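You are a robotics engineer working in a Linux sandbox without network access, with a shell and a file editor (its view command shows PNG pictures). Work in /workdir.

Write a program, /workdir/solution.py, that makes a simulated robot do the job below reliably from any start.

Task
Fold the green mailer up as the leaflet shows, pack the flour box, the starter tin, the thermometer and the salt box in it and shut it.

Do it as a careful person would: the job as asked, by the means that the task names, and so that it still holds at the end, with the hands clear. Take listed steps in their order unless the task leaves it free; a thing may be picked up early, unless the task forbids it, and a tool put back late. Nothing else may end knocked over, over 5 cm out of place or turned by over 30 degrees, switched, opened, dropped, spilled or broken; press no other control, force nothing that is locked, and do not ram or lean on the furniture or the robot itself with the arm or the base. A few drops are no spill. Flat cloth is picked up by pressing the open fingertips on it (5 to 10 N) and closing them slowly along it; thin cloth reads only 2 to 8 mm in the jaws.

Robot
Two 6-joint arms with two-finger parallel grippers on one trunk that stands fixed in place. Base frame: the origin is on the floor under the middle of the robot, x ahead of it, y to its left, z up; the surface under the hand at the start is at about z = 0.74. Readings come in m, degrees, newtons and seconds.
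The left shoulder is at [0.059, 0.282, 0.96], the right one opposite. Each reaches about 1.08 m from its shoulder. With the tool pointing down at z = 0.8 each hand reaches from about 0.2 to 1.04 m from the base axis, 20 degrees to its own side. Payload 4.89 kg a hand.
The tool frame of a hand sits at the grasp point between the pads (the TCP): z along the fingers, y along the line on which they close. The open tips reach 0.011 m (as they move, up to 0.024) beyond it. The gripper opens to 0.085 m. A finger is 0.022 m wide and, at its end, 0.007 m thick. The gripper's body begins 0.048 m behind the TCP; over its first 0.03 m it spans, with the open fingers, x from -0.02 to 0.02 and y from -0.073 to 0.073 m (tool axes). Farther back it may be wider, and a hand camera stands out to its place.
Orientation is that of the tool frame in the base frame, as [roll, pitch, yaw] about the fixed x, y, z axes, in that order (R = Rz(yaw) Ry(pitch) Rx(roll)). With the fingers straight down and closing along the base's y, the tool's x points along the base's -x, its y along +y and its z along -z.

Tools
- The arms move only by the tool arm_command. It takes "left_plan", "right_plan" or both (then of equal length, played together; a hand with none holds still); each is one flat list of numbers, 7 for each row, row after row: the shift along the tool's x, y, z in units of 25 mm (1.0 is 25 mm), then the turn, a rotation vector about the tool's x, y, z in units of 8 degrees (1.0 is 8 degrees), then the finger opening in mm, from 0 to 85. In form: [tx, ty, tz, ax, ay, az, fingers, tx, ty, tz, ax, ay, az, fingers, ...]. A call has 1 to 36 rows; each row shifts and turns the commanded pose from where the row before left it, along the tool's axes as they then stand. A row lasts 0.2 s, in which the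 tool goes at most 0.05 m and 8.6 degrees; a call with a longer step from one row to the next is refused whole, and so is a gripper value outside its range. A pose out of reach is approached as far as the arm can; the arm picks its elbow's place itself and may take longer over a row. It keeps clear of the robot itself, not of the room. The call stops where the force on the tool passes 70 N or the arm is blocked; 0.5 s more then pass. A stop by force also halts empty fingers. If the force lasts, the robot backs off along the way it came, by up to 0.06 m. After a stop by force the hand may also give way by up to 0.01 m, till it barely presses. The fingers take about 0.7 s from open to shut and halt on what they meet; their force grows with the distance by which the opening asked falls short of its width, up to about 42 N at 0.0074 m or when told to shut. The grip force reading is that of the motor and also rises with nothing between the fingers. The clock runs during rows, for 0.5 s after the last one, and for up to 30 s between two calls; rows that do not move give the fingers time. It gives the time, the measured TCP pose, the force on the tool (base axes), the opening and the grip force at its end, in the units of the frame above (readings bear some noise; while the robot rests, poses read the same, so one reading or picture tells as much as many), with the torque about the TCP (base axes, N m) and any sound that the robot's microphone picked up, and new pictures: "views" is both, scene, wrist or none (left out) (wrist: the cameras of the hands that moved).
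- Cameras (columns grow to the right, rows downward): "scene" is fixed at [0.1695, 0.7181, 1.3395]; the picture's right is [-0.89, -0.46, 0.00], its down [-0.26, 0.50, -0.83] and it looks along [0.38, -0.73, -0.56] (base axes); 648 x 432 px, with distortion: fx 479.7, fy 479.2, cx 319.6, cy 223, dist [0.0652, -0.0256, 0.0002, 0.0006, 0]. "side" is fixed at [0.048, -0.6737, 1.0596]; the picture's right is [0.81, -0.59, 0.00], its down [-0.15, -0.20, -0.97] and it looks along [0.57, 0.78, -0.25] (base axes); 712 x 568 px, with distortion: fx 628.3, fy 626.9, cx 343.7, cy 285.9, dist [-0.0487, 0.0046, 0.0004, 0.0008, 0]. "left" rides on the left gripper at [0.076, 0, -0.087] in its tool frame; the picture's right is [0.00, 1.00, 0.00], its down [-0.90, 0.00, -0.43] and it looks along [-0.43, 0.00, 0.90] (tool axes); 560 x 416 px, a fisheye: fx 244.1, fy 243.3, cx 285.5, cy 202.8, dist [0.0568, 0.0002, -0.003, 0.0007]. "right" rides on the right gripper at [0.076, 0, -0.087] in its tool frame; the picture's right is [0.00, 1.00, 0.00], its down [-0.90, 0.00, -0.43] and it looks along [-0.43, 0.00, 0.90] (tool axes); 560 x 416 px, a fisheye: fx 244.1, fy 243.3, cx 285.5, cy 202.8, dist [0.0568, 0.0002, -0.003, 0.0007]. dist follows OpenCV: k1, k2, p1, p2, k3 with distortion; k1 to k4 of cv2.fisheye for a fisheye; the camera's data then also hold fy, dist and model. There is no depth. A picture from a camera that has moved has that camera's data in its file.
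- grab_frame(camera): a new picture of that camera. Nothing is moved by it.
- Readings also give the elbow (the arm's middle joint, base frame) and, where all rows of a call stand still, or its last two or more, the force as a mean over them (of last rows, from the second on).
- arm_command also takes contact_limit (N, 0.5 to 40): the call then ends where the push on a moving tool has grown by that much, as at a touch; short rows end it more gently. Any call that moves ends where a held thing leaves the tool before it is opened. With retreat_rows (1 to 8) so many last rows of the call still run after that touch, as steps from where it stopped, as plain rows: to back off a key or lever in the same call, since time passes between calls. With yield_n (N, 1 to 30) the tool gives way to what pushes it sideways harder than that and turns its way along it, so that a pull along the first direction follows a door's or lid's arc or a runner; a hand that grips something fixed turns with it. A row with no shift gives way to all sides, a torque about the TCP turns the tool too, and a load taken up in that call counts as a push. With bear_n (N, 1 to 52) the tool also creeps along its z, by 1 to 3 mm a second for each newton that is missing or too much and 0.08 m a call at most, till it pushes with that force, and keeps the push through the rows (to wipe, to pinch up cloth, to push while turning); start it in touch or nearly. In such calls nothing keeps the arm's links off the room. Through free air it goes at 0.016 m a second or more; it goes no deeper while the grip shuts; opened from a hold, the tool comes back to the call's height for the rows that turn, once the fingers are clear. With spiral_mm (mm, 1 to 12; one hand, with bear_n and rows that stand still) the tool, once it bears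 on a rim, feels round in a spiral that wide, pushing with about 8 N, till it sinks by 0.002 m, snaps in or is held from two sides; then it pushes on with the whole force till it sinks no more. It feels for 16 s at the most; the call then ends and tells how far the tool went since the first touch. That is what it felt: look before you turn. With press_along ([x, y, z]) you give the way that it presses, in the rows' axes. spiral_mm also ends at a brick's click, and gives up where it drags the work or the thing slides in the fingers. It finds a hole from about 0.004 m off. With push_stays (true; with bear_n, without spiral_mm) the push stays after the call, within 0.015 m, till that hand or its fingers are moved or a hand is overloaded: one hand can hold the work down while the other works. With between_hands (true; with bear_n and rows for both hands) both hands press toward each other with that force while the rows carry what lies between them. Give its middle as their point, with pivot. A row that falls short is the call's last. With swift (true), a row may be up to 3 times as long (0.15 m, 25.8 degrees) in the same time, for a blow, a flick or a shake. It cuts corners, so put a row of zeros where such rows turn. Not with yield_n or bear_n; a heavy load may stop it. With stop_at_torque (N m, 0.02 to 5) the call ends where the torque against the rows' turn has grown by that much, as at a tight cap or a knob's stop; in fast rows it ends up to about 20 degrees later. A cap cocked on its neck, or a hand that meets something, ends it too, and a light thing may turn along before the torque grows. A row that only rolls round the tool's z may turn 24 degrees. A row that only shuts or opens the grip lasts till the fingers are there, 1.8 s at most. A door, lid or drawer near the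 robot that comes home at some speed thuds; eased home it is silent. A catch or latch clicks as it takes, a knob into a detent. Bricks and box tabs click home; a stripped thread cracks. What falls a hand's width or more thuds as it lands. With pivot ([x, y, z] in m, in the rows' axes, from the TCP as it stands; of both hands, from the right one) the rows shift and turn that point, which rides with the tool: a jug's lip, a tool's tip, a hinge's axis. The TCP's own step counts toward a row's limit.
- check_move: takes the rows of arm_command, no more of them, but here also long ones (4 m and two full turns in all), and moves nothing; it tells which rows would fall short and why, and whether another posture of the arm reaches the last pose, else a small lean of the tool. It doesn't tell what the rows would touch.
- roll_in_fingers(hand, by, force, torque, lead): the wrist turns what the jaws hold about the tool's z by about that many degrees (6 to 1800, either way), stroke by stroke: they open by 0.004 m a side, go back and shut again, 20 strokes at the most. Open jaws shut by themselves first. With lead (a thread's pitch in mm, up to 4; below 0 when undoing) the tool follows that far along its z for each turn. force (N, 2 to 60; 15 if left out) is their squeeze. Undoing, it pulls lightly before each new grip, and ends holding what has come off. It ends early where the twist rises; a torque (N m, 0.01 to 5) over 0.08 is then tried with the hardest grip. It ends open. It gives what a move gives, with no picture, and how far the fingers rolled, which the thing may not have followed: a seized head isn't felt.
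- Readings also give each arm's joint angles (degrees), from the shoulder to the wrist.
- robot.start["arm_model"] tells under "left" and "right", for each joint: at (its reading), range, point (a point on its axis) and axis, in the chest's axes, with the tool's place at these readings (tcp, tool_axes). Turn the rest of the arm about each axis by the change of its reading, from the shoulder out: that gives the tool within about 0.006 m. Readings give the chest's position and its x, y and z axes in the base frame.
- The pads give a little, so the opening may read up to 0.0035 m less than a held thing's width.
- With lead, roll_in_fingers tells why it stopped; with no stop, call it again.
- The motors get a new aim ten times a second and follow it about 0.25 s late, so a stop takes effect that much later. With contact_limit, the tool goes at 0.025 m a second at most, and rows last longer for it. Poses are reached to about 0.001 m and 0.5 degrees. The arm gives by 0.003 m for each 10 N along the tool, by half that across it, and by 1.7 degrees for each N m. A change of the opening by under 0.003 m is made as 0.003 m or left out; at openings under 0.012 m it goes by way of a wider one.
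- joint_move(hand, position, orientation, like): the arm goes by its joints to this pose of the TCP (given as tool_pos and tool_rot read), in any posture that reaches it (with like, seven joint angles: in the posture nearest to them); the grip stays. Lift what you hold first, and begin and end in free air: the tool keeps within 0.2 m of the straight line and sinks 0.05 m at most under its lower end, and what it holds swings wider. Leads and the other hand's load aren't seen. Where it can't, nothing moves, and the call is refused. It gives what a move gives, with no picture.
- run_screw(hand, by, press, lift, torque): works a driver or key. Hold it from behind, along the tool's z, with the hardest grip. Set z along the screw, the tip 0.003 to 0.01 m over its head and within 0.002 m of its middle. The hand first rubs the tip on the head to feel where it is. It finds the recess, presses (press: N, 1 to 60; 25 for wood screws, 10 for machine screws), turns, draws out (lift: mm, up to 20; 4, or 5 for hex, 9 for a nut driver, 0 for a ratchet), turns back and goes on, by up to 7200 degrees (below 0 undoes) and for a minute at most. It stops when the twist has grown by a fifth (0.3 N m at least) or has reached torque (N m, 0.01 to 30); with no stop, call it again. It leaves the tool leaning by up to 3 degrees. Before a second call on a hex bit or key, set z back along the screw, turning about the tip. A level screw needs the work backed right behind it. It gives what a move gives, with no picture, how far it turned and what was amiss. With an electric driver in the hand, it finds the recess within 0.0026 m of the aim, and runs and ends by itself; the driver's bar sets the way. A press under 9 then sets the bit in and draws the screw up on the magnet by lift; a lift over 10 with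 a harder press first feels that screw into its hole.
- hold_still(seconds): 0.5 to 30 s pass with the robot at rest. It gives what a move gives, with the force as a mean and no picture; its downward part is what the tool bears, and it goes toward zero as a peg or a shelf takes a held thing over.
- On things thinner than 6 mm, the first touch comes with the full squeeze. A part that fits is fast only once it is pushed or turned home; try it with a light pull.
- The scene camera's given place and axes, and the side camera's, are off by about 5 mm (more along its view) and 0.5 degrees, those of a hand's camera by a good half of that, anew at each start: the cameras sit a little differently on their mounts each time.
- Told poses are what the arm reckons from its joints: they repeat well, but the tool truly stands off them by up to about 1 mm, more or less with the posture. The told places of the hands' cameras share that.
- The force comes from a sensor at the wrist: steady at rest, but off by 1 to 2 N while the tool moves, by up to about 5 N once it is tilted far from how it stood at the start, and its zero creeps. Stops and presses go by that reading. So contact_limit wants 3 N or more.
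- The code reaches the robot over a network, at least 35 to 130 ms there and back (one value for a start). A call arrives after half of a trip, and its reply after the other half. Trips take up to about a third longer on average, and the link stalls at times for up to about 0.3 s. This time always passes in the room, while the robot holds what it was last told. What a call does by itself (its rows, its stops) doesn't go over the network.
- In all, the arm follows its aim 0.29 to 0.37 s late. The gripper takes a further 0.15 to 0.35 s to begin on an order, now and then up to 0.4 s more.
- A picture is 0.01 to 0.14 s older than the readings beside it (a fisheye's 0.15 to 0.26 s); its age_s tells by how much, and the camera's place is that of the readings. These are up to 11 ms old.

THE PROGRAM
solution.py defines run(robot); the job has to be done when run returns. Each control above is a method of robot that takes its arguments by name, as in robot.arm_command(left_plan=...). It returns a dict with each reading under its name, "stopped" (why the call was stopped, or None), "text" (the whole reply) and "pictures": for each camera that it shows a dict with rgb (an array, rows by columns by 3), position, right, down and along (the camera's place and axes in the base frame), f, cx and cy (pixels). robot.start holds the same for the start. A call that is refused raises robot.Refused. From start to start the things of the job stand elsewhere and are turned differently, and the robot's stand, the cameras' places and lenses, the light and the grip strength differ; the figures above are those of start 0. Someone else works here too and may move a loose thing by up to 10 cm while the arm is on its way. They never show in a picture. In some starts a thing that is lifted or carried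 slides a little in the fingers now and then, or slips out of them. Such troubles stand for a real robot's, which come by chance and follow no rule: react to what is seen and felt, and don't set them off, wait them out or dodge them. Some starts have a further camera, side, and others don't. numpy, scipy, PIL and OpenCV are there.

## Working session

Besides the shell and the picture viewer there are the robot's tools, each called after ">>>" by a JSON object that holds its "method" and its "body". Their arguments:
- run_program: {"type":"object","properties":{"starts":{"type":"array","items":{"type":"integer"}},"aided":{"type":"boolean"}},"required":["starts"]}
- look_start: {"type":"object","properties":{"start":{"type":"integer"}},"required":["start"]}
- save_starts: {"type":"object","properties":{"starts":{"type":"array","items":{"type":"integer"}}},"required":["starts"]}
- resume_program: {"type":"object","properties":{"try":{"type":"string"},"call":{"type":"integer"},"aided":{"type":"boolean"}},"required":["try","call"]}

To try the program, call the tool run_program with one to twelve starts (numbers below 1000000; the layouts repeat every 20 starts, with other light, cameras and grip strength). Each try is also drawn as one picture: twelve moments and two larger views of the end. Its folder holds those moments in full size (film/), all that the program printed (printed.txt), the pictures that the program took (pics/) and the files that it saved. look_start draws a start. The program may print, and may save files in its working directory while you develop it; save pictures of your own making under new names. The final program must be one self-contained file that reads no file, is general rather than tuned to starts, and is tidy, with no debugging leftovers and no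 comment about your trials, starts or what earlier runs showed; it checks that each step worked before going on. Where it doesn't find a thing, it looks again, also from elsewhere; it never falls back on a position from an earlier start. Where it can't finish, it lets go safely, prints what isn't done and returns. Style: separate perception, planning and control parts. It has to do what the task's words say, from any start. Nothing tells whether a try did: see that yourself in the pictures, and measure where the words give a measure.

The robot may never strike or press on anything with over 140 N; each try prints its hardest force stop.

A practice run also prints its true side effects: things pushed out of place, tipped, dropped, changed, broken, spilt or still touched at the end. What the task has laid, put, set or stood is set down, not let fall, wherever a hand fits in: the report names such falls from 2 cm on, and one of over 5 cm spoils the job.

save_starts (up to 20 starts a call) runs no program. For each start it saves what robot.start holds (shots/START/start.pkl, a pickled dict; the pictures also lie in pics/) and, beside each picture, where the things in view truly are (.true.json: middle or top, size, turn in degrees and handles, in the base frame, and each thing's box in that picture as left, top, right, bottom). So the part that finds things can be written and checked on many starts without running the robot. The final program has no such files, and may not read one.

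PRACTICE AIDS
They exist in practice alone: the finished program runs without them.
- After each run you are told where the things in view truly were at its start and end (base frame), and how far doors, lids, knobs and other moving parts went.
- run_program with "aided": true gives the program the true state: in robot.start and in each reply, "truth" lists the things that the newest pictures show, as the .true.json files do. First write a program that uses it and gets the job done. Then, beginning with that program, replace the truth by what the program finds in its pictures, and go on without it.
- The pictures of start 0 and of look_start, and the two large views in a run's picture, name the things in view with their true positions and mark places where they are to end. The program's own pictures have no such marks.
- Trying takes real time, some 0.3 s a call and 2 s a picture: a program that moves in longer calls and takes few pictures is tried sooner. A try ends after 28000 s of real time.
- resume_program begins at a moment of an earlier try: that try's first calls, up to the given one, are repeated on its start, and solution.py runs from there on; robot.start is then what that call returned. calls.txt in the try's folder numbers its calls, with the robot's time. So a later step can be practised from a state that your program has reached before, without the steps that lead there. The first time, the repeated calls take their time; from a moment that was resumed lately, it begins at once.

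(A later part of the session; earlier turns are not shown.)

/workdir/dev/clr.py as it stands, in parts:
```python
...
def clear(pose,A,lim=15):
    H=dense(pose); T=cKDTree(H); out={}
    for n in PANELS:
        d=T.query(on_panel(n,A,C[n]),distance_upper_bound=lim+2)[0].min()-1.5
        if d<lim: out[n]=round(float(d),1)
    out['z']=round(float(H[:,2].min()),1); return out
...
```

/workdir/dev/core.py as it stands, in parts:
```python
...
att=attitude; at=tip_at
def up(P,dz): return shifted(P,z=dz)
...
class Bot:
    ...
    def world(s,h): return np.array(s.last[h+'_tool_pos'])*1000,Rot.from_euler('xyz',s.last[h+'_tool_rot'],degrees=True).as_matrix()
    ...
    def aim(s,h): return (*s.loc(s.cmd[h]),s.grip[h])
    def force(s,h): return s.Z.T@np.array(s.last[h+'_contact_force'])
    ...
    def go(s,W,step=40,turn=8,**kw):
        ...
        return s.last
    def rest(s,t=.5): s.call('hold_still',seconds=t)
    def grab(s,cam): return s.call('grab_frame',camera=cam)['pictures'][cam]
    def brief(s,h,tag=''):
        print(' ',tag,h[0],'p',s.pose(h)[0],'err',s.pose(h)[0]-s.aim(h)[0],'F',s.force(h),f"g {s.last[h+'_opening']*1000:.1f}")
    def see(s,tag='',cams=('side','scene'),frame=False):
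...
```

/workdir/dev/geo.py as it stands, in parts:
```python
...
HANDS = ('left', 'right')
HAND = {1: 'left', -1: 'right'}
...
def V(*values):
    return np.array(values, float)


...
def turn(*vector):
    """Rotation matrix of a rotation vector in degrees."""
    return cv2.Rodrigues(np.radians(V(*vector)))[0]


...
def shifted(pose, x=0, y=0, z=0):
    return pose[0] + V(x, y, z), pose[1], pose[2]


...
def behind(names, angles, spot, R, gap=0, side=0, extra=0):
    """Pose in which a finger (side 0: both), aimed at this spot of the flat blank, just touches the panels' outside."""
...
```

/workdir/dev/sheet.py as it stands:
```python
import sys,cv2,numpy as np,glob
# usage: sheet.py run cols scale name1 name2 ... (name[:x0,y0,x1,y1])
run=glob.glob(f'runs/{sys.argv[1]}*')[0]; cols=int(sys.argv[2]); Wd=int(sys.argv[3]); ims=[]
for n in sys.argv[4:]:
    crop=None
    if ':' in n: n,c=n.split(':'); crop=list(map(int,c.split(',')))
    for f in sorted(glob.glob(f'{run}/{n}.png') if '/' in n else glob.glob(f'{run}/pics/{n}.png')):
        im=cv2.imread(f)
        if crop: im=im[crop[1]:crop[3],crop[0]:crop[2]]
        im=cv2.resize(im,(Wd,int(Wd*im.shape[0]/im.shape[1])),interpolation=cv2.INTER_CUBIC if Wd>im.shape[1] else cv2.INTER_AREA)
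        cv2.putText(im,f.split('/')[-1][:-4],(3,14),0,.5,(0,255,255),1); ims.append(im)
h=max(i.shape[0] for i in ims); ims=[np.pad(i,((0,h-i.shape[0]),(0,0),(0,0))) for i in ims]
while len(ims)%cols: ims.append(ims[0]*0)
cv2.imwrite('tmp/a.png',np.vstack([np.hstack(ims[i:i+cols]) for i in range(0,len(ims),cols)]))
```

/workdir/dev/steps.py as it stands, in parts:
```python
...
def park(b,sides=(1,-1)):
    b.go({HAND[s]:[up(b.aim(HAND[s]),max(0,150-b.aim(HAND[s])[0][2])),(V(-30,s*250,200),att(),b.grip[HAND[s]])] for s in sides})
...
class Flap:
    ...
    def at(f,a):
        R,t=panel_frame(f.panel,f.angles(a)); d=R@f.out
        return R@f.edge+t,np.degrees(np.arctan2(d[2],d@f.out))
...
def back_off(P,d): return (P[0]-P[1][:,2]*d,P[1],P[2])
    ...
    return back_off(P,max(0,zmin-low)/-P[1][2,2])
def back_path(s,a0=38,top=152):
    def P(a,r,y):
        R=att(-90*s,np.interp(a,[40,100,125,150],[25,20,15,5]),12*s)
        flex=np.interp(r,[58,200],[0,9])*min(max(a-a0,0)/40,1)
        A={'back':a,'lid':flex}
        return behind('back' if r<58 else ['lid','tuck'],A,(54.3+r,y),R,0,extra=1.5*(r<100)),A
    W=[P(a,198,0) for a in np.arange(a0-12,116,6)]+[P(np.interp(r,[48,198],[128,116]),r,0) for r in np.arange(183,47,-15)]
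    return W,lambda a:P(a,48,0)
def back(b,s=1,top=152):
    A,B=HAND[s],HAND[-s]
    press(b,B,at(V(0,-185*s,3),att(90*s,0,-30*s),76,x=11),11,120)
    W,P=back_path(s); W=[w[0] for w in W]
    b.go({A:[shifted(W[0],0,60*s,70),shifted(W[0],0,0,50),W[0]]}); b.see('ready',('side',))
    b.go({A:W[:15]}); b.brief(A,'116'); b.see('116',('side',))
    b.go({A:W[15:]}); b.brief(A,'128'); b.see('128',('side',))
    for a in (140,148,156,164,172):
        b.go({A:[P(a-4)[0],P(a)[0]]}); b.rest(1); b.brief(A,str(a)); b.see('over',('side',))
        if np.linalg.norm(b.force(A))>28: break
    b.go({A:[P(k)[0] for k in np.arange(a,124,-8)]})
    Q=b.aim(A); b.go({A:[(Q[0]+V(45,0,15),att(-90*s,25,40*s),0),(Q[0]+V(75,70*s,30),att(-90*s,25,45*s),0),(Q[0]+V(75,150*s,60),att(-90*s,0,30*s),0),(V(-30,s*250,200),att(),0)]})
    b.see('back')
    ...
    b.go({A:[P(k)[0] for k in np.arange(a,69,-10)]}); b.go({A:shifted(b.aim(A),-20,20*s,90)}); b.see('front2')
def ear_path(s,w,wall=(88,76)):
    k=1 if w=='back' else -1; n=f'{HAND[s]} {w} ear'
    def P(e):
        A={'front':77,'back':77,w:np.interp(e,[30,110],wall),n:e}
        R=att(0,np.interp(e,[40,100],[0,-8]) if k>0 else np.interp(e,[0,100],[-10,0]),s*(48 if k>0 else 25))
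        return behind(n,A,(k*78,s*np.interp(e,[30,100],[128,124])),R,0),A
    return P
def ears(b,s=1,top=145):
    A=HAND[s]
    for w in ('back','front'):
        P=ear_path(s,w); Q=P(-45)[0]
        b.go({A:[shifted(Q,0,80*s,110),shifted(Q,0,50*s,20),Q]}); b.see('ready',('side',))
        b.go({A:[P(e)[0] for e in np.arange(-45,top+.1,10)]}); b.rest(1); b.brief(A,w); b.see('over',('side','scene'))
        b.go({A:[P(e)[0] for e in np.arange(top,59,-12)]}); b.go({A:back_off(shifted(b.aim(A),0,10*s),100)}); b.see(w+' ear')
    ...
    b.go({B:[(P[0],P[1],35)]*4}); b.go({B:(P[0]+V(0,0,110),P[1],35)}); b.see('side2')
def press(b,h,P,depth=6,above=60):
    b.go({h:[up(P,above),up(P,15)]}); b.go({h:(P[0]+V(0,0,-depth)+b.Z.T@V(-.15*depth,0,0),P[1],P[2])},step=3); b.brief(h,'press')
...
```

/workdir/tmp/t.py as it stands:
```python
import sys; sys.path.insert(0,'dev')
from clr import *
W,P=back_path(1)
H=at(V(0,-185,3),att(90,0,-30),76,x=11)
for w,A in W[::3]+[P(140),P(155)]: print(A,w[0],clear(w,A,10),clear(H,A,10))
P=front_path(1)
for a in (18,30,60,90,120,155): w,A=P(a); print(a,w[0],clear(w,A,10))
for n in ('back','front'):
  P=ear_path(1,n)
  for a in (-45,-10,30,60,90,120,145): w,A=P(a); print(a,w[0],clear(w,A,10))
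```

```bash
cd /workdir; python3 - <<'E'
s=open('dev/steps.py').read()
a=s.index('def back_path('); z=s.index('    for a in (140,148')
new='''def back_path(s,a0=38,top=152):
    def P(a,r):
        R=att(-90*s,np.interp(a,[70,110,125,150],[0,20,15,5]),s*np.interp(a,[70,115],[50,12]))
        flex=np.interp(r,[58,200],[0,9])*min(max(a-a0,0)/40,1)
        A={'back':a,'lid':flex}
        return behind('back' if r<58 else ['lid','tuck',HAND[s]+' wing'],A,(54.3+r,s*np.interp(a,[80,115],[56,0])),R,0,extra=1.5*(r<100)),A
    W=[P(a,198) for a in np.arange(a0-12,116,6)]+[P(np.interp(r,[48,198],[128,116]),r) for r in np.arange(183,47,-15)]
    return W,lambda a:P(a,48)
def back(b,s=1,top=152):
    A,B=HAND[s],HAND[-s]
    press(b,B,at(V(0,-185*s,3),att(90*s,0,-30*s),76,x=11),11,120)
    W,P=back_path(s); W=[w[0] for w in W]
    b.go({A:[shifted(W[0],-60,130*s,100),shifted(W[0],0,80*s,0),W[0]]}); b.see('ready',('side',))
    b.go({A:W[:15]}); b.brief(A,'116'); b.see('116',('side',))
    b.go({A:W[15:]}); b.brief(A,'128'); b.see('128',('side',))
'''
open('dev/steps.py','w').write(s[:a]+new+s[z:])
E
./mk; python3 tmp/t.py | sed 's/np.float64//g;s/np.int64//g' | head -8; python3 dev/fake.py 8 3
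```

```text
{'back': (26), 'lid': (0.0)} [251.9  74.5  63.6] {'tuck': -0.3, 'z': 39.6} {'right inner': 0.3, 'z': 3.0}
{'back': (44), 'lid': (1.3309859154929577)} [221.7  74.5 130. ] {'tuck': 0.1, 'z': 106.0} {'right inner': 0.3, 'z': 3.0}
{'back': (62), 'lid': (5.323943661971831)} [156.6  74.5 188.6] {'tuck': -0.4, 'z': 164.7} {'right inner': 0.3, 'z': 3.0}
{'back': (80), 'lid': (8.873239436619718)} [ 84.   72.  216.3] {'tuck': 0.2, 'z': 190.5} {'right inner': 0.3, 'z': 3.0}
{'back': (98), 'lid': (8.873239436619718)} [ 20.7  37.8 216.7] {'tuck': 0.2, 'z': 189.3} {'right inner': 0.3, 'z': 3.0}
{'back': (117.2), 'lid': (7.922535211267605)} [-30.8   4.9 182.1] {'tuck': 0.1, 'z': 155.2} {'right inner': 0.3, 'z': 3.0}
{'back': (120.8), 'lid': (5.070422535211268)} [ -9.5   5.  143.2] {'lid': 0.1, 'tuck': 9.2, 'z': 116.3} {'right inner': 0.3, 'z': 3.0}
{'back': (124.4), 'lid': (2.2183098591549295)} [ 11.7   5.  103.8] {'lid': -0.6, 'z': 76.9} {'right inner': 0.3, 'z': 3.0}
8 t=90 [(4, 'rz', -8), (4, 'rz', -5)]
3 t=91 [(4, 'rz', -8), (4, 'rz', -5)]
```

>>> {"method": "resume_program", "body": {"try": "026_start8", "call": 40, "aided": true}}

```text
start 8: the program ran to its end; ended at 168 s after 72 calls; force stops 0; side effects: starter kit right inner is still touched; picture: runs/027_start8/film.png
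truly, at the start (base frame, m): green mailer middle [0.596, 0.07, 0.741], turned -94.0 degrees; flour box middle [0.644, 0.379, 0.748], turned 33.0 degrees; green mailer inside top [0.6, 0.069, 0.743], turned -94.0 degrees; starter tin middle [0.761, 0.351, 0.749], turned -107.0 degrees; thermometer middle [0.61, -0.239, 0.748], turned -54.0 degrees; salt box middle [0.779, -0.243, 0.748], turned -149.0 degrees; green mailer left inner wall middle [0.609, 0.256, 0.741], turned to 0.0 degrees (shut 90.0, open 0.0); post cap middle [0.517, 0.504, 0.746], turned -90.0 degrees; warmer lid middle [0.787, 0.53, 0.755], turned -90.0 degrees; green mailer left wall top middle [0.607, 0.224, 0.741], turned to 0.0 degrees (shut 90.0, open 0.0); top frame middle [0.642, 0.585, 0.744], turned -90.0 degrees; post cap middle [0.517, 0.556, 0.746], turned -90.0 degrees; green mailer left outer wall middle [0.605, 0.192, 0.741], turned to -0.0 degrees (shut 90.0, open 0.0); green mailer right inner wall middle [0.583, -0.116, 0.741], turned to 0.0 degrees (shut 90.0, open 0.0); green mailer left back ear middle [0.685, 0.177, 0.741], turned to 0.0 degrees (shut 90.0, open 0.0); green mailer right wall top middle [0.585, -0.085, 0.741], turned to 0.0 degrees (shut 90.0, open 0.0)
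truly, at the end (base frame, m): green mailer middle [0.603, 0.063, 0.742], turned -98.0 degrees; flour box middle [0.644, 0.379, 0.748], turned 33.0 degrees; green mailer inside top [0.606, 0.063, 0.743], turned -98.0 degrees; starter tin middle [0.761, 0.351, 0.749], turned -107.0 degrees; thermometer middle [0.61, -0.239, 0.748], turned -54.0 degrees; salt box middle [0.779, -0.243, 0.748], turned -149.0 degrees; green mailer right inner wall middle [0.578, -0.122, 0.741], turned to 0.6 degrees (shut 90.0, open 0.0); green mailer right wall top middle [0.582, -0.09, 0.741], turned to -0.5 degrees (shut 90.0, open 0.0); green mailer right outer wall middle [0.586, -0.058, 0.742], turned to -0.1 degrees (shut 90.0, open 0.0); green mailer right front ear middle [0.515, -0.033, 0.766], turned to -42.2 degrees (shut 90.0, open 0.0); green mailer right back ear middle [0.656, -0.054, 0.769], turned to -36.9 degrees (shut 90.0, open 0.0); green mailer right lid wing middle [0.644, -0.046, 0.853], turned to -0.0 degrees (shut 90.0, open 0.0); green mailer left lid wing middle [0.672, 0.158, 0.853], turned to -0.1 degrees (shut 90.0, open 0.0); green mailer left front ear middle [0.58, 0.157, 0.773], turned to 90.5 degrees (shut 90.0, open 0.0); green mailer left inner wall middle [0.627, 0.248, 0.743], turned to 1.2 degrees (shut 90.0, open 0.0); green mailer left wall top middle [0.623, 0.217, 0.742], turned to 1.2 degrees (shut 90.0, open 0.0)
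truly, parts that move: green mailer left inner wall turns from 90 (shut) to 0 (open) degrees: 0 at the start, 0 to 1.2 on the way, 1.2 at the end; green mailer left wall top turns from 90 (shut) to 0 (open) degrees: 0 at the start, 0 to 1.2 on the way, 1.2 at the end; green mailer left outer wall turns from 90 (shut) to 0 (open) degrees: -0 at the start, -1.1 to 0.8 on the way, 0 at the end; green mailer right inner wall turns from 90 (shut) to 0 (open) degrees: 0 at the start, 0 to 0.7 on the way, 0.6 at the end; green mailer left back ear turns from 90 (shut) to 0 (open) degrees: 0 at the start, -85.1 to 0 on the way, -41.5 at the end; green mailer right wall top turns from 90 (shut) to 0 (open) degrees: 0 at the start, -0.7 to 0 on the way, -0.5 at the end; green mailer right front ear turns from 90 (shut) to 0 (open) degrees: 0 at the start, -74.1 to 0.3 on the way, -42.2 at the end; green mailer left front ear turns from 90 (shut) to 0 (open) degrees: 0 at the start, -74.1 to 163.7 on the way, 90.5 at the end
 l p [24.9  5.6 60.2] err [0.1 0.6 0.3] F [ 4.1 -1.8  4.2] g 0.0
[13] t81 over: B=138 L=1.3 lbe=-4.2 rbe=-4.2 | d [-0.4  0.3] -0.1 z 0.742 tilt 0
  148 l p [20.2  5.6 57.2] err [1.5 0.6 2.4] F [ 5.1 -0.4  8. ] g 0.0
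[16] t84 over: F=26 B=142 L=1.2 rbe=-12 | d [-1.  0.] 0.1 z 0.741 tilt 0
  156 l p [16.9  5.6 53.7] err [2.5 0.5 5.1] F [ 7.  0. 13.] g 0.0
[19] t86 over: F=26 B=147 L=1.2 lbe=-25 rbe=-25 | d [-1.  0.] 0.1 z 0.741 tilt 0
  164 l p [14.7  5.7 50.1] err [3.4 0.7 8.4] F [ 6.   0.1 19.6] g 0.0
[22] t89 over: F=26 B=152 L=1.2 lbe=-41 rbe=-41 | d [-1.3  0. ] 0.2 z 0.741 tilt 0
  172 l p [11.3  5.7 42.7] err [2.1 0.7 8.3] F [ 3.   0.  19.8] g 0.0
[25] t92 over: F=26 B=162 L=1.2 lbe=-75 rbe=-75 | d [-1.3  0. ] 0.2 z 0.741 tilt 0
[29] t99 back: F=26 B=95 rbe=-37 | d [-1.3  0. ] 0.2 z 0.742 tilt 0
  132 l p [-37.4 -15.8  63.1] err [-1.7  0.   0.5] F [-4.  -0.1  0.8] g 0.0
[32] t107 132: F=127 B=95 L=1.0 rbe=-37 | d [ 4.4 -0.5] -1.2 z 0.742 tilt 0
  140 l p [-30.6 -15.7  58.8] err [-1.1  0.1  0.8] F [-2.6 -0.1  2.7] g 0.0
[35] t110 over: F=136 B=95 L=1.0 rbe=-37 | d [ 4.4 -0.5] -1.2 z 0.742 tilt 0
  148 l p [-25.1 -15.8  55.1] err [-1.2  0.1  2.6] F [-4.2  1.3  6. ] g 0.0
[38] t113 over: F=142 B=95 L=1.0 lfe=-10 rfe=-10 rbe=-37 | d [ 5.7 -0.4] -1.3 z 0.741 tilt 0
  156 l p [-21.2 -16.   50.7] err [-1.5 -0.1  4.8] F [-6.1 -0.1 10.5] g 0.0
[41] t115 over: F=147 B=94 L=1.0 lfe=-24 rfe=-24 rbe=-37 | d [ 6.7 -0.8] -1.9 z 0.741 tilt 0
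  164 l p [-17.5 -16.2  46.2] err [-0.8 -0.3  7.7] F [-6.8  0.3 15.4] g 0.0
[44] t118 over: F=153 B=94 L=1.0 lfe=-42 rfe=-42 rbe=-37 | d [ 8.1 -0.7] -2.2 z 0.741 tilt 0
  172 l p [-14.2 -16.3  39.9] err [ 1.1 -0.5  6.5] F [ 0.9 -1.2 13. ] g 0.0
[47] t121 over: F=161 B=94 L=1.0 lfe=-71 rfe=-71 rbe=-37 | d [ 8.1 -0.7] -2.2 z 0.741 tilt 0
[52] t142 front2: F=97 L=1.0 lfe=-42 rfe=-42 rbe=-37 | d [ 8.1 -0.7] -2.2 z 0.742 tilt 0
[54] t145 ready: lbe=-85 rfe=-42 rbe=-37 | d [ 7.8 -0.9] -2.1 z 0.742 tilt 0
  back l p [30.9 90.2 46. ] err [ 0.3  0.2 -1.1] F [0.3 2.5 2.4] g 0.0
[58] t151 over: B=89 lfe=-42 lbe=-42 rfe=-42 | d [ 7.6 -0.8] -2.1 z 0.742 tilt 0
[62] t155 back ear: rfe=-42 rbe=-37 | d [ 7.8 -0.9] -2.1 z 0.742 tilt 0
[64] t158 ready: F=97 lfe=-42 rfe=-42 rbe=-37 | d [ 7.8 -1.1] -2.0 z 0.742 tilt 0
  front l p [-30.9  83.2  52.8] err [ 0.7 -0.5 -0.7] F [1.5 1.3 1.6] g 0.0
[68] t164 over: F=81 lfe=164 rfe=-42 rbe=-37 | d [ 7.6 -1.8] -1.9 z 0.742 tilt 0
[72] t168 front ear: lfe=90 rfe=-42 rbe=-37 | d [ 7.9 -1.7] -2.1 z 0.742 tilt 0
```

```bash
cd /workdir
ls runs/027_start8/pics | grep png | tr '\n' ' '; python3 dev/sheet.py 027 3 420 '065_side:100,80,600,480' '087_side:100,80,600,480' '091_side:100,80,600,480'  '094_side:100,80,600,480' '111_side:100,80,600,480' '112_scene:150,80,500,360'
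```

```text
051_scene.png 052_side.png 053_scene.png 058_side.png 061_side.png 063_side.png 067_side.png 070_side.png 074_side.png 077_side.png 081_side.png 085_side.png 086_scene.png 090_side.png 093_side.png 096_side.png 100_side.png 103_side.png 107_side.png 112_side.png 113_scene.png 115_side.png 119_side.png 120_scene.png 123_side.png 124_scene.png 126_side.png 130_side.png 131_scene.png 134_side.png 135_scene.png Traceback (most recent call last):
  File "/workdir/dev/sheet.py", line 12, in <module>
    h=max(i.shape[0] for i in ims); ims=[np.pad(i,((0,h-i.shape[0]),(0,0),(0,0))) for i in ims]
ValueError: max() iterable argument is empty
```

View /workdir/tmp/a.png

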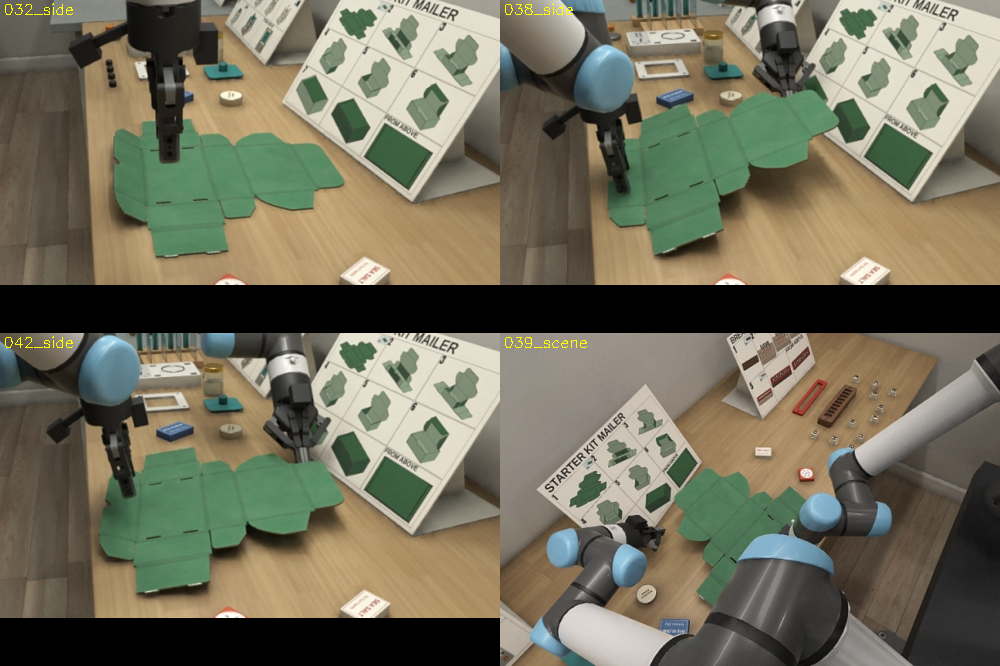

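```bash
cd /workdir; python3 - <<'E'
s=open('dev/sheet.py').read()
s=s.replace("run=glob.glob","import os\nif os.path.exists('tmp/a.png'): os.remove('tmp/a.png')\nrun=glob.glob")
s=s.replace("    for f in sorted(glob.glob(f'{run}/{n}.png') if '/' in n else glob.glob(f'{run}/pics/{n}.png')):","""    if '#' in n:
        c,ix=n.split('#'); L=sorted(glob.glob(f'{run}/pics/*_{c}.png'),key=lambda f:int(f.split('/')[-1].split('_')[0])); F=L if ix=='*' else [L[int(i)] for i in ix.split(',') if -len(L)<=int(i)<len(L)]
    else: F=sorted(glob.glob(f'{run}/{n}.png') if '/' in n else glob.glob(f'{run}/pics/{n}.png'))
    for f in F:""")
open('dev/sheet.py','w').write(s)
E
python3 dev/sheet.py 027 3 420 'side#2,8,15,17,-1:100,80,600,480' 'scene#-1:150,80,500,360'
```

```text
(no output)
```

View /workdir/tmp/a.png

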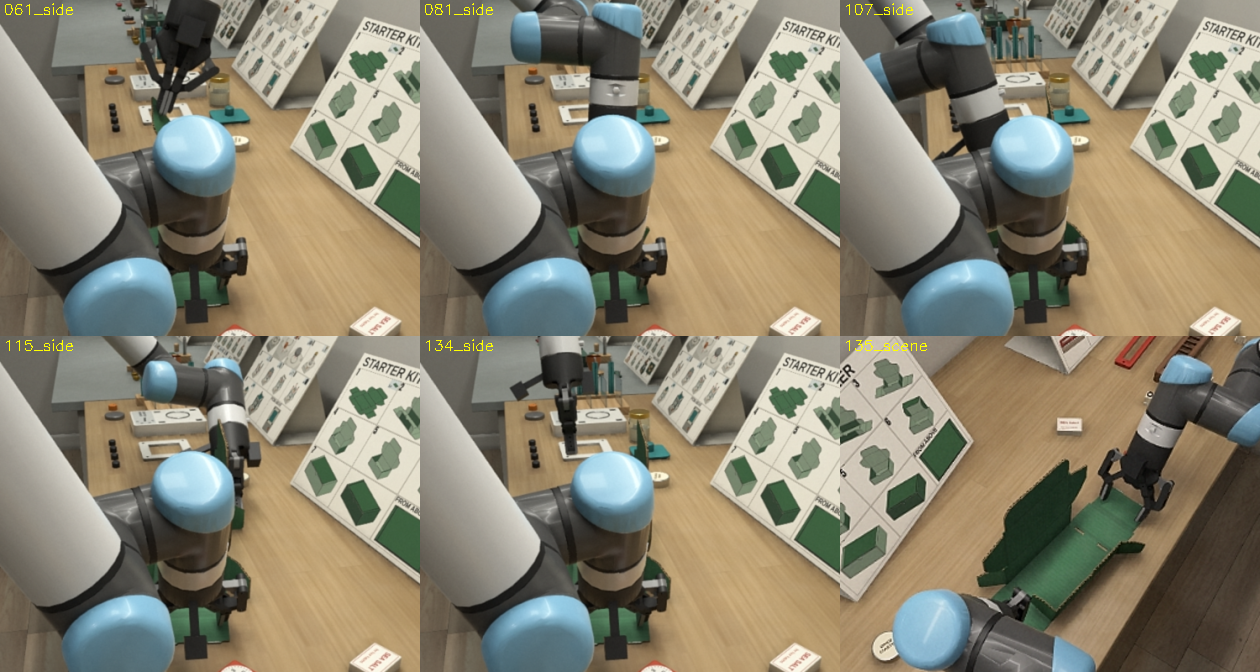

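```bash
cd /workdir; python3 - <<'E'
s=open('dev/steps.py').read()
a=s.index('def ear_path('); z=s.index('def press(')
new='''def ear_path(s,w):
    k=1 if w=='back' else -1; n=f'{HAND[s]} {w} ear'
    def P(e):
        A={'front':90,'back':90,n:e}
        if k>0: A[w]=np.interp(e,[30,130],[92,80])
        R=att(0,np.interp(e,[-40,0,100],[10,0,-12]) if k>0 else np.interp(e,[-40,0,100],[-20,-10,0]),s*(48 if k>0 else 25))
        return behind(n,A,(k*80,s*np.interp(e,[30,100],[128,124])),R,0),A
    return P
def ears(b,s=1,top=155):
    A=HAND[s]
    for w,k in (('back',1),('front',-1)):
        P=ear_path(s,w); Q=P(-65)[0]
        b.go({A:[shifted(Q,15*k,90*s,110),shifted(Q,15*k,70*s,15),shifted(Q,15*k,0,0),Q]})
        b.go({A:[P(e)[0] for e in np.arange(-65,top+.1,10)]}); b.brief(A,w); b.see('over',('scene',))
        b.go({A:[P(e)[0] for e in np.arange(top,69,-12)]}); b.go({A:back_off(shifted(b.aim(A),0,5*s),100)}); b.see(w+' ear',('scene',))
def grip_pose(s,gap,roll=0):
    p,R,_=at(V(-54.3,-48*s,34),att(90*s,0,-35*s),0)
    T=turn(s*roll,0,0); c=V(0,-94*s,0)
    return c+T@(p-c),T@R,gap
def pinch(b,s=1):
    B=HAND[-s]; P=grip_pose(s,44)
    b.go({B:[back_off(P,130),back_off(P,50),P]}); b.go({B:[grip_pose(s,0)]*6}); b.brief(B,'pinch'); b.see('pinched',frame=True)
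def unpinch(b,s=1):
    B=HAND[-s]; p,R,_=b.aim(B)
    b.go({B:[(p,R,36)]*5}); b.go({B:back_off((p,R,36),110)})
def side_path(s):
    h=HAND[s]; n=h+' inner'
    def P(h1,h2,h3,r,lean=0,gap=42):
        A={'front':90,'back':90,h+' front ear':90,h+' back ear':90,h+' outer':h1,h+' top':h2,n:h3}
        return behind(n,A,(-8,s*(158.7+r)),att(0,-8,s*lean),gap,side=-s),A
    rise=[P(a,7,7,40,np.interp(a,[35,85],[60,0]),np.interp(a,[60,85],[0,42])) for a in np.arange(20,90.1,5)]
    wrap=[P(91,a,12,np.interp(a,[20,78],[42,36])) for a in np.arange(14,79,8)]
    G=lambda gap,z,off=1:at(V(-8,s*(95.5+off-gap/2),z),att(0,-8),gap)
    return rise,wrap,G
def side(b,s=1):
    A,B=HAND[s],HAND[-s]; rise,wrap,G=side_path(s)
    U=at(V(-8,192*s,31),att(0,-8,60*s),0)
    b.go({B:[grip_pose(s,0,r) for r in (5,10,14)],A:[shifted(U,0,40*s,100),shifted(U,0,60*s,0)]}); b.brief(B,'rolled'); b.see('rolled')
    b.go({A:U}); b.go({B:[grip_pose(s,0,r) for r in (10,5,0)]}); b.brief(B,'down'); b.see('down')
    b.go({A:[w[0] for w in rise]}); b.brief(A,'90'); b.see('90')
    b.go({A:[w[0] for w in wrap]}); b.brief(A,'flat'); b.see('flat')
    b.go({A:[G(42,58),G(42,28)]},step=5); b.brief(A,'45'); b.see('45')
    W=[]
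    for g,z in ((34,23),(26,20),(18,18)): W+=[G(g,z)]*3
    b.go({A:W}); b.brief(A,'18'); b.see('18')
    P=G(10.5,18,0); b.go({A:[P]*2+[(P[0],P[1],0)]*5}); b.brief(A,'shut'); b.see('shut')
    b.go({A:[(P[0],P[1],35)]*4}); b.go({A:back_off((P[0],P[1],35),110)}); b.see('side')
'''
s=s[:a]+new+s[z:]
open('dev/steps.py','w').write(s)
c=open('dev/core.py').read()
c=c.replace("    def rest(s,","    def sync(s): s.rest(); s.cmd={h:s.world(h) for h in HANDS}\n    def rest(s,")
open('dev/core.py','w').write(c)
E
cat > dev/m.py <<'E'
def main(b):
    b.see('start',frame=True)
    b.go({'right':up(b.aim('right'),70)}); b.sync(); park(b); b.see('free',frame=True)
    pinch(b); ears(b); side(b)
    unpinch(b); park(b); b.see('end',frame=True)
E
./mk; cat > tmp/t.py <<'E'
import sys; sys.path.insert(0,'dev')
from clr import *
for n in ('back','front'):
  P=ear_path(1,n)
  for a in (-65,-40,0,60,120,155): w,A=P(a); print(a,w[0],clear(w,A,10))
rise,wrap,G=side_path(1)
for w,A in rise[::3]+wrap[::4]: print(w[0],clear(w,A,10))
A=wrap[-1][1]; A.update({'left top':90,'left inner':90,'left outer':90})
print(clear(G(10.5,18),A),clear(grip_pose(1,44),A),clear(grip_pose(-1,44),A))
E
python3 tmp/t.py | sed 's/np.float64//g;s/np.int64//g'; python3 dev/fake.py 8; sed -n '88,116p' runs/027_start8/calls.txt | tr '\n' ';'
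```

```text
-65 [111.1  79.2  44.9] {'left back ear': 0.0, 'left wing': 4.4, 'z': 22.2}
-40 [ 98.5 122.1  44.5] {'left back ear': -0.3, 'z': 21.8}
0 [ 66.1 146.   43.8] {'left back ear': 0.1, 'z': 22.4}
60 [ 28.5 137.2  43.9] {'left back ear': 0.1, 'z': 21.4}
120 [ 21.8 101.9  47.6] {'left back ear': 0.1, 'z': 24.7}
155 [31.1 85.5 46.6] {'left back ear': 0.2, 'left wing': 4.2, 'z': 23.7}
-65 [-105.1   95.3   47.7] {'left front ear': 0.1, 'z': 20.7}
-40 [-100.1  117.3   47.7] {'left front ear': 0.0, 'z': 20.7}
0 [-71.  138.2  48.8] {'left front ear': 0.1, 'z': 22.4}
60 [-32.7 130.6  49.1] {'left front ear': 0.2, 'z': 23.5}
120 [-19.8  98.   49.1] {'left front ear': 0.3, 'left wing': 7.6, 'z': 24.2}
155 [-27.5  79.4  49.1] {'front': 7.0, 'left front ear': 0.2, 'z': 24.2}
[-10.6 216.8  46. ] {'left inner': 0.0, 'z': 22.3}
[-10.6 201.1  73.3] {'left inner': 0.0, 'z': 49.6}
[-10.9 178.7  99.3] {'left inner': 0.0, 'z': 75.5}
[-11.1 154.  117. ] {'left inner': 0.1, 'z': 88.9}
[-11.1 134.1 126.9] {'left inner': 0.1, 'z': 99.8}
[-11.1 102.  128.4] {'left inner': 0.2, 'z': 104.6}
[-11.1  80.7 110.3] {'left inner': 0.1, 'z': 86.5}
[-11.1  74.1  84.9] {'left front ear': 9.5, 'left outer': 0.8, 'left top': 1.7, 'left inner': 0.1, 'z': 61.1}
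{'base': 13.5, 'lid': 10.3, 'left front ear': 3.0, 'left back ear': 3.4, 'left wing': 10.3, 'left outer': 1.0, 'left top': 0.5, 'left inner': -1.0, 'z': 16.5} {'z': 29.3} {'left front ear': 3.6, 'left outer': 2.2, 'left top': -0.6, 'left inner': 0.8, 'z': 29.3}
[2] t0 start:  | d [596.  70.] -4.0 z 0.741 tilt 0
[7] t3 free:  | d [0. 0.] 0.0 z 0.741 tilt 0
[11] t9 pinched:  | d [0. 0.] 0.0 z 0.741 tilt 0
[14] t17 over:  | d [0. 0.] 0.0 z 0.741 tilt 0
[17] t20 back ear:  | d [0. 0.] 0.0 z 0.741 tilt 0
[20] t28 over:  | d [0. 0.] 0.0 z 0.741 tilt 0
[23] t31 front ear:  | d [0. 0.] 0.0 z 0.741 tilt 0
[26] t33 rolled:  | d [0. 0.] 0.0 z 0.741 tilt 0
[30] t35 down:  | d [0. 0.] 0.0 z 0.741 tilt 0
[33] t39 90:  | d [0. 0.] 0.0 z 0.741 tilt 0
[36] t41 flat:  | d [0. 0.] 0.0 z 0.741 tilt 0
[39] t43 45:  | d [0. 0.] 0.0 z 0.741 tilt 0
[42] t45 18:  | d [0. 0.] 0.0 z 0.741 tilt 0
[45] t47 shut:  | d [0. 0.] 0.0 z 0.741 tilt 0
[49] t50 side:  | d [0. 0.] 0.0 z 0.741 tilt 0
[54] t55 end:  | d [0. 0.] 0.0 z 0.741 tilt 0
8 t=55 []
88 136.6 s hold_still;89 140.3 s arm_command;90 141.6 s arm_command;91 141.7 s grab_frame;92 141.8 s grab_frame;93 145.1 s arm_command;94 145.2 s grab_frame;95 149.9 s arm_command;96 151.4 s hold_still;97 151.5 s grab_frame;98 151.6 s grab_frame;99 153.9 s arm_command;100 155.2 s arm_command;101 155.3 s grab_frame;102 155.3 s grab_frame;103 157.8 s arm_command;104 157.9 s grab_frame;105 162.7 s arm_command;106 164.2 s hold_still;107 164.3 s grab_frame;108 164.3 s grab_frame;109 166.7 s arm_command;110 168.0 s arm_command;111 168.0 s grab_frame;112 168.1 s grab_frame;
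```

```bash
cd /workdir; sed -i 's/at(V(-54.3,-48\*s,34),att(90\*s,0,-35\*s),0)/at(V(-54.3,-35*s,34),att(90*s,0,-32*s),0)/' dev/steps.py; ./mk
```

```text
(no output)
```

>>> {"method": "resume_program", "body": {"try": "027_start8", "call": 92, "aided": true}}

```text
start 8: the program ran to its end; ended at 210 s after 54 calls; force stops 0; side effects: none; picture: runs/028_start8/film.png
truly, at the start (base frame, m): green mailer middle [0.596, 0.07, 0.741], turned -94.0 degrees; flour box middle [0.644, 0.379, 0.748], turned 33.0 degrees; green mailer inside top [0.6, 0.069, 0.743], turned -94.0 degrees; starter tin middle [0.761, 0.351, 0.749], turned -107.0 degrees; thermometer middle [0.61, -0.239, 0.748], turned -54.0 degrees; salt box middle [0.779, -0.243, 0.748], turned -149.0 degrees; green mailer left inner wall middle [0.609, 0.256, 0.741], turned to 0.0 degrees (shut 90.0, open 0.0); post cap middle [0.517, 0.504, 0.746], turned -90.0 degrees; warmer lid middle [0.787, 0.53, 0.755], turned -90.0 degrees; green mailer left wall top middle [0.607, 0.224, 0.741], turned to 0.0 degrees (shut 90.0, open 0.0); top frame middle [0.642, 0.585, 0.744], turned -90.0 degrees; post cap middle [0.517, 0.556, 0.746], turned -90.0 degrees; green mailer left outer wall middle [0.605, 0.192, 0.741], turned to -0.0 degrees (shut 90.0, open 0.0); green mailer right inner wall middle [0.583, -0.116, 0.741], turned to 0.0 degrees (shut 90.0, open 0.0); green mailer left back ear middle [0.685, 0.177, 0.741], turned to 0.0 degrees (shut 90.0, open 0.0); green mailer right wall top middle [0.585, -0.085, 0.741], turned to 0.0 degrees (shut 90.0, open 0.0)
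truly, at the end (base frame, m): green mailer middle [0.601, 0.065, 0.741], turned -98.0 degrees; flour box middle [0.644, 0.379, 0.748], turned 33.0 degrees; green mailer inside top [0.605, 0.064, 0.743], turned -98.0 degrees; starter tin middle [0.761, 0.351, 0.749], turned -107.0 degrees; thermometer middle [0.61, -0.239, 0.748], turned -54.0 degrees; salt box middle [0.779, -0.243, 0.748], turned -149.0 degrees; green mailer left wall top middle [0.619, 0.195, 0.789], turned to 38.7 degrees (shut 90.0, open 0.0); green mailer right lid wing middle [0.655, -0.047, 0.852], turned to -0.0 degrees (shut 90.0, open 0.0); green mailer left inner wall middle [0.616, 0.171, 0.807], turned to 60.1 degrees (shut 90.0, open 0.0); green mailer left lid wing middle [0.683, 0.158, 0.852], turned to 1.1 degrees (shut 90.0, open 0.0); green mailer right inner wall middle [0.575, -0.12, 0.744], turned to 0.8 degrees (shut 90.0, open 0.0); green mailer right wall top middle [0.58, -0.088, 0.742], turned to 1.1 degrees (shut 90.0, open 0.0); green mailer right front ear middle [0.517, -0.032, 0.769], turned to -42.4 degrees (shut 90.0, open 0.0); green mailer left outer wall middle [0.617, 0.176, 0.764], turned to 49.6 degrees (shut 90.0, open 0.0); green mailer left front ear middle [0.584, 0.16, 0.769], turned to 86.3 degrees (shut 90.0, open 0.0); green mailer right outer wall middle [0.584, -0.056, 0.742], turned to 0.7 degrees (shut 90.0, open 0.0)
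truly, parts that move: green mailer left inner wall turns from 90 (shut) to 0 (open) degrees: 0 at the start, 0 to 110.7 on the way, 60.1 at the end; green mailer left wall top turns from 90 (shut) to 0 (open) degrees: 0 at the start, 0 to 69.3 on the way, 38.7 at the end; green mailer left outer wall turns from 90 (shut) to 0 (open) degrees: -0 at the start, -0 to 90.1 on the way, 49.6 at the end; green mailer right inner wall turns from 90 (shut) to 0 (open) degrees: 0 at the start, 0 to 0.8 on the way, 0.8 at the end; green mailer left back ear turns from 90 (shut) to 0 (open) degrees: 0 at the start, -75.4 to 145.9 on the way, 79.6 at the end; green mailer right wall top turns from 90 (shut) to 0 (open) degrees: 0 at the start, -0.7 to 1.2 on the way, 1.1 at the end; green mailer right outer wall turns from 90 (shut) to 0 (open) degrees: 0.8 at the start, -0 to 10.8 on the way, 0.7 at the end; green mailer left front ear turns from 90 (shut) to 0 (open) degrees: 0 at the start, -74.1 to 152.1 on the way, 86.3 at the end
[2] t142 start: F=97 L=1.0 lfe=-42 rfe=-42 rbe=-37 | d [603.3  64.5] -8.1 z 0.742 tilt 0
OFF right [-2.2 -0.4 -9.5] [ 0.5 -1.8  1.8]
[7] t148 free: lfe=-42 rfe=-42 | d [-0.3 -0.2] 0.1 z 0.742 tilt 0
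  pinch r p [-53.6 -47.8  53.9] err [ 0.7  0.1 -0.6] F [ 0.8 -1.8  2.5] g 2.8
[11] t155 pinched: F=90 B=93 L=1.0 lfe=-42 rfe=-42 rbe=-37 | d [-0.7  0.1] -0.1 z 0.742 tilt 0
  back l p [30.5 86.7 46.6] err [-0.6  1.2 -0. ] F [-0.5  3.5  3.5] g 0.0
[14] t164 over: F=90 B=82 lfe=-42 lbe=146 rfe=-42 | d [ 0.7 -1.4] -0.7 z 0.742 tilt 0
[17] t168 back ear: F=90 B=80 lbe=75 rfe=-42 | d [-0.1 -0.1] 0.1 z 0.742 tilt 0
  front l p [-29.4  80.2  49.8] err [-1.9  0.7  0.7] F [1.3 2.1 1.1] g 0.0
[20] t177 over: F=90 B=80 lfe=152 lbe=75 rfe=-42 | d [-0.4 -0.8] 0.0 z 0.742 tilt 0
[23] t180 front ear: F=90 B=80 lfe=78 rfe=-42 rbe=-36 | d [-0.3 -0. ] 0.0 z 0.742 tilt 0
  rolled r p [-54.  -62.3  64.6] err [0.3 0.1 0.5] F [ 0.9 -2.   5. ] g 2.8
[26] t183 rolled: F=92 B=82 L=0.9 rfe=-43 rbe=-35 ro=11 | d [-0.7 -3.6] -0.0 z 0.766 tilt 13
  down r p [-54.2 -48.6  54.6] err [ 0.1 -0.8  0.1] F [ 0.1 -1.7  3. ] g 2.8
[30] t185 down: F=90 B=82 lfe=79 lbe=75 rfe=-42 lo=17 lt=7.8 li=6.6 | d [-1.1 -0.3] 0.1 z 0.742 tilt 1
  90 l p [-13.1 118.1 129.9] err [-1.9  1.3  0.4] F [0.1 0.9 0.7] g 41.6
[33] t189 90: F=90 B=80 lfe=89 lbe=89 rfe=-42 lo=88 lt=7.9 li=7.1 | d [-1.  -0.5] 0.0 z 0.742 tilt 0
  flat l p [-13.3  74.5  86.2] err [-2.1  0.4  1.3] F [-0.7 -0.3  3. ] g 42.0
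[36] t192 flat: F=90 L=0.9 lfe=90 lbe=90 rfe=-42 lo=90 lt=63 li=29 | d [-1.  -0.6] -0.0 z 0.742 tilt 0
  45 l p [-12.9  76.1  51.1] err [-1.8  0.6  0.8] F [ 0.4 -0.5  1.8] g 42.0
[39] t194 45: F=90 B=82 lfe=90 lbe=90 rfe=-42 lo=90 lt=67 li=72 | d [-1.3 -0.3] 0.0 z 0.742 tilt 0
  18 l p [-13.8  88.1  43.1] err [-2.4  0.6  0.9] F [ 0.6 -1.5  1.4] g 18.4
[42] t197 18: F=90 B=82 lfe=89 lbe=89 rfe=-42 lo=89 lt=69 li=102 | d [-1.3 -0.1] 0.0 z 0.742 tilt 0
  shut l p [-13.7  90.9  42.8] err [-2.2  0.6  0.5] F [-0.1 -3.3  0.2] g 9.2
[45] t199 shut: F=90 B=82 lfe=90 lbe=90 rfe=-42 lo=90 lt=69 li=111 | d [-1.2  0.7] 0.1 z 0.742 tilt 0
[49] t202 side: F=90 B=82 lfe=86 rfe=-42 lo=50 lt=39 li=60 | d [-1.3  0.1] 0.0 z 0.742 tilt 0
[54] t210 end: lfe=86 rfe=-42 lo=50 lt=39 li=60 | d [-1.3 -0. ] 0.1 z 0.741 tilt 0
```

```bash
cd /workdir
cat > dev/m.py <<'E'
def main(b):
    b.grip={'left':0,'right':0}
    b.see('start',frame=True)
    A='left'; P=b.aim(A)
    for d in (3,6,9,12,15,18,21):
        b.go({A:up(P,-d)},step=2); b.brief(A,str(d)); b.see('',('scene',))
        if b.force(A)[2]>48: break
    p,R,_=b.aim(A); b.go({A:[(p,R,35)]*4}); b.go({A:back_off((p,R,35),110)}); b.see('side')
E
./mk
```

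```text
(no output)
```

>>> {"method": "resume_program", "body": {"try": "028_start8", "call": 137, "aided": true}}

```text
start 8: the program ran to its end; ended at 212 s after 20 calls; force stops 0; side effects: starter kit front is still touched; picture: runs/029_start8/film.png
truly, at the start (base frame, m): green mailer middle [0.596, 0.07, 0.741], turned -94.0 degrees; flour box middle [0.644, 0.379, 0.748], turned 33.0 degrees; green mailer inside top [0.6, 0.069, 0.743], turned -94.0 degrees; starter tin middle [0.761, 0.351, 0.749], turned -107.0 degrees; thermometer middle [0.61, -0.239, 0.748], turned -54.0 degrees; salt box middle [0.779, -0.243, 0.748], turned -149.0 degrees; green mailer left inner wall middle [0.609, 0.256, 0.741], turned to 0.0 degrees (shut 90.0, open 0.0); post cap middle [0.517, 0.504, 0.746], turned -90.0 degrees; warmer lid middle [0.787, 0.53, 0.755], turned -90.0 degrees; green mailer left wall top middle [0.607, 0.224, 0.741], turned to 0.0 degrees (shut 90.0, open 0.0); top frame middle [0.642, 0.585, 0.744], turned -90.0 degrees; post cap middle [0.517, 0.556, 0.746], turned -90.0 degrees; green mailer left outer wall middle [0.605, 0.192, 0.741], turned to -0.0 degrees (shut 90.0, open 0.0); green mailer right inner wall middle [0.583, -0.116, 0.741], turned to 0.0 degrees (shut 90.0, open 0.0); green mailer left back ear middle [0.685, 0.177, 0.741], turned to 0.0 degrees (shut 90.0, open 0.0); green mailer right wall top middle [0.585, -0.085, 0.741], turned to 0.0 degrees (shut 90.0, open 0.0)
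truly, at the end (base frame, m): green mailer middle [0.601, 0.065, 0.742], turned -98.0 degrees; flour box middle [0.644, 0.379, 0.748], turned 33.0 degrees; green mailer inside top [0.605, 0.064, 0.743], turned -98.0 degrees; starter tin middle [0.761, 0.351, 0.749], turned -107.0 degrees; thermometer middle [0.61, -0.239, 0.748], turned -54.0 degrees; salt box middle [0.779, -0.243, 0.748], turned -149.0 degrees; green mailer front wall middle [0.547, 0.072, 0.771], turned to 89.8 degrees (shut 90.0, open 0.0); green mailer right front ear middle [0.517, -0.032, 0.77], turned to -42.4 degrees (shut 90.0, open 0.0); green mailer left wall top middle [0.614, 0.154, 0.801], turned to 73.8 degrees (shut 90.0, open 0.0); green mailer left lid wing middle [0.682, 0.157, 0.852], turned to 1.0 degrees (shut 90.0, open 0.0); green mailer left front ear middle [0.583, 0.158, 0.77], turned to 89.5 degrees (shut 90.0, open 0.0); green mailer left inner wall middle [0.613, 0.15, 0.773], turned to 105.3 degrees (shut 90.0, open 0.0); green mailer left outer wall middle [0.614, 0.157, 0.771], turned to 89.7 degrees (shut 90.0, open 0.0); green mailer right outer wall middle [0.584, -0.057, 0.742], turned to 0.8 degrees (shut 90.0, open 0.0); green mailer left back ear middle [0.647, 0.149, 0.772], turned to 89.5 degrees (shut 90.0, open 0.0); green mailer back wall middle [0.658, 0.057, 0.77], turned to 82.5 degrees (shut 90.0, open 0.0)
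truly, parts that move: green mailer left inner wall turns from 90 (shut) to 0 (open) degrees: 0 at the start, 0 to 110.7 on the way, 105.3 at the end; green mailer left wall top turns from 90 (shut) to 0 (open) degrees: 0 at the start, 0 to 74.9 on the way, 73.8 at the end; green mailer left outer wall turns from 90 (shut) to 0 (open) degrees: -0 at the start, -0 to 90.1 on the way, 89.7 at the end; green mailer right inner wall turns from 90 (shut) to 0 (open) degrees: 0 at the start, 0 to 0.6 on the way, 0.4 at the end; green mailer left back ear turns from 90 (shut) to 0 (open) degrees: 0 at the start, -36.9 to 145.9 on the way, 89.5 at the end; green mailer right wall top turns from 90 (shut) to 0 (open) degrees: 0 at the start, -0.5 to 1.2 on the way, 1.1 at the end; green mailer right outer wall turns from 90 (shut) to 0 (open) degrees: -0 at the start, -0 to 10.8 on the way, 0.8 at the end; green mailer right front ear turns from 90 (shut) to 0 (open) degrees: -42.3 at the start, -42.7 to -42.2 on the way, -42.4 at the end
[2] t199 start: F=90 B=82 lfe=90 lbe=90 rfe=-42 lo=90 lt=69 li=111 | d [601.2  65.4] -8.0 z 0.742 tilt 0
  3 l p [-12.3  90.   42.1] err [ 0.2 -0.1  2.2] F [-0.7 -2.8  4.4] g 9.2
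[4] t201 : F=90 B=82 lfe=90 lbe=90 rfe=-42 lo=90 lt=69 li=111 | d [0.2 0. ] 0.2 z 0.742 tilt 0
  6 l p [-12.1  89.9  42.1] err [ 0.4 -0.1  5.2] F [-3.7 -4.1 12.6] g 9.2
[6] t202 : F=90 B=82 lfe=90 lbe=90 rfe=-42 lo=90 lt=69 li=111 | d [ 0.3 -0.4] 0.2 z 0.742 tilt 0
  9 l p [-12.1  89.9  42. ] err [ 0.4 -0.1  8.1] F [-3.3 -2.3 17.8] g 9.2
[8] t203 : F=90 B=82 lfe=90 lbe=90 rfe=-42 lo=90 lt=70 li=111 | d [ 0.2 -0.2] 0.1 z 0.742 tilt 0
  12 l p [-11.8  89.8  41.1] err [ 0.7 -0.2 10.2] F [-4.9 -1.8 22.8] g 9.2
[10] t204 : F=90 B=82 lfe=90 lbe=90 rfe=-42 lo=90 lt=70 li=110 | d [ 0.1 -0.4] 0.1 z 0.742 tilt 0
  15 l p [-11.1  90.   37.8] err [ 1.4 -0.   9.9] F [-3.7 -1.6 23.1] g 9.2
[12] t205 : F=90 B=82 lfe=90 lbe=90 rfe=-42 lo=90 lt=72 li=108 | d [ 0.1 -0.4] 0.1 z 0.742 tilt 0
  18 l p [-11.   89.6  34.9] err [ 1.6 -0.4 10. ] F [-3.6 -1.7 22.9] g 9.2
[14] t206 : F=90 B=82 lfe=90 lbe=90 rfe=-42 lo=90 lt=73 li=107 | d [ 0.1 -0.6] -0.0 z 0.742 tilt 0
  21 l p [-10.1  89.9  31.7] err [ 2.4 -0.2  9.8] F [-0.1 -2.  22. ] g 9.2
[16] t208 : F=90 B=82 lfe=90 lbe=90 rfe=-42 lo=90 lt=75 li=105 | d [ 0.1 -0.6] -0.0 z 0.742 tilt 0
OFF left [ 2.  -0.7  9.9] [0.2 0.  0.3]
[20] t212 side: F=90 B=82 lfe=90 lbe=90 rfe=-42 lo=90 lt=74 li=105 | d [-0.3 -0.8] 0.0 z 0.742 tilt 0
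```

```bash
cd /workdir; cat > dev/m.py <<'E'
def main(b):
    b.grip={'left':35,'right':0}
    b.see('start',frame=True); b.cmd['left']=b.world('left')
    A='left'; s=1
    R=att(0,-8); P=at(V(0,90,61),R,0,x=11)
    b.go({A:[up(P,50)]+[up(P,30)]*4+[up(P,8)]})
    for d in (0,4,8,12,16):
        b.go({A:up(P,-d)},step=2); b.brief(A,str(d)); b.see('',('scene',)); print(b.last.get('sound'))
    b.go({A:up(P,40)}); b.see('off')
    print(b.last['text'][-300:], list(b.last))
    Q=lambda a:behind(['lid','left wing'],{'back':a},(150,95),att(0,10,45),0)
    b.go({A:[shifted(up(P,60),0,100),shifted(Q(70),0,90),Q(70)]})
    for a in (86,92,98):
        b.go({A:Q(a)},step=4); b.brief(A,str(a)); b.see('',('scene',))
    b.go({A:[Q(70),shifted(Q(70),0,90)]}); b.see('off')
    b.go({A:[shifted(up(P,60),0,100),up(P,40),up(P,8)]})
    for d in (0,4,8,12):
        b.go({A:up(P,-d)},step=2); b.brief(A,str(d)); b.see('',('scene',))
    b.go({A:up(P,80)}); b.see('off')
E
./mk
```

```text
(no output)
```

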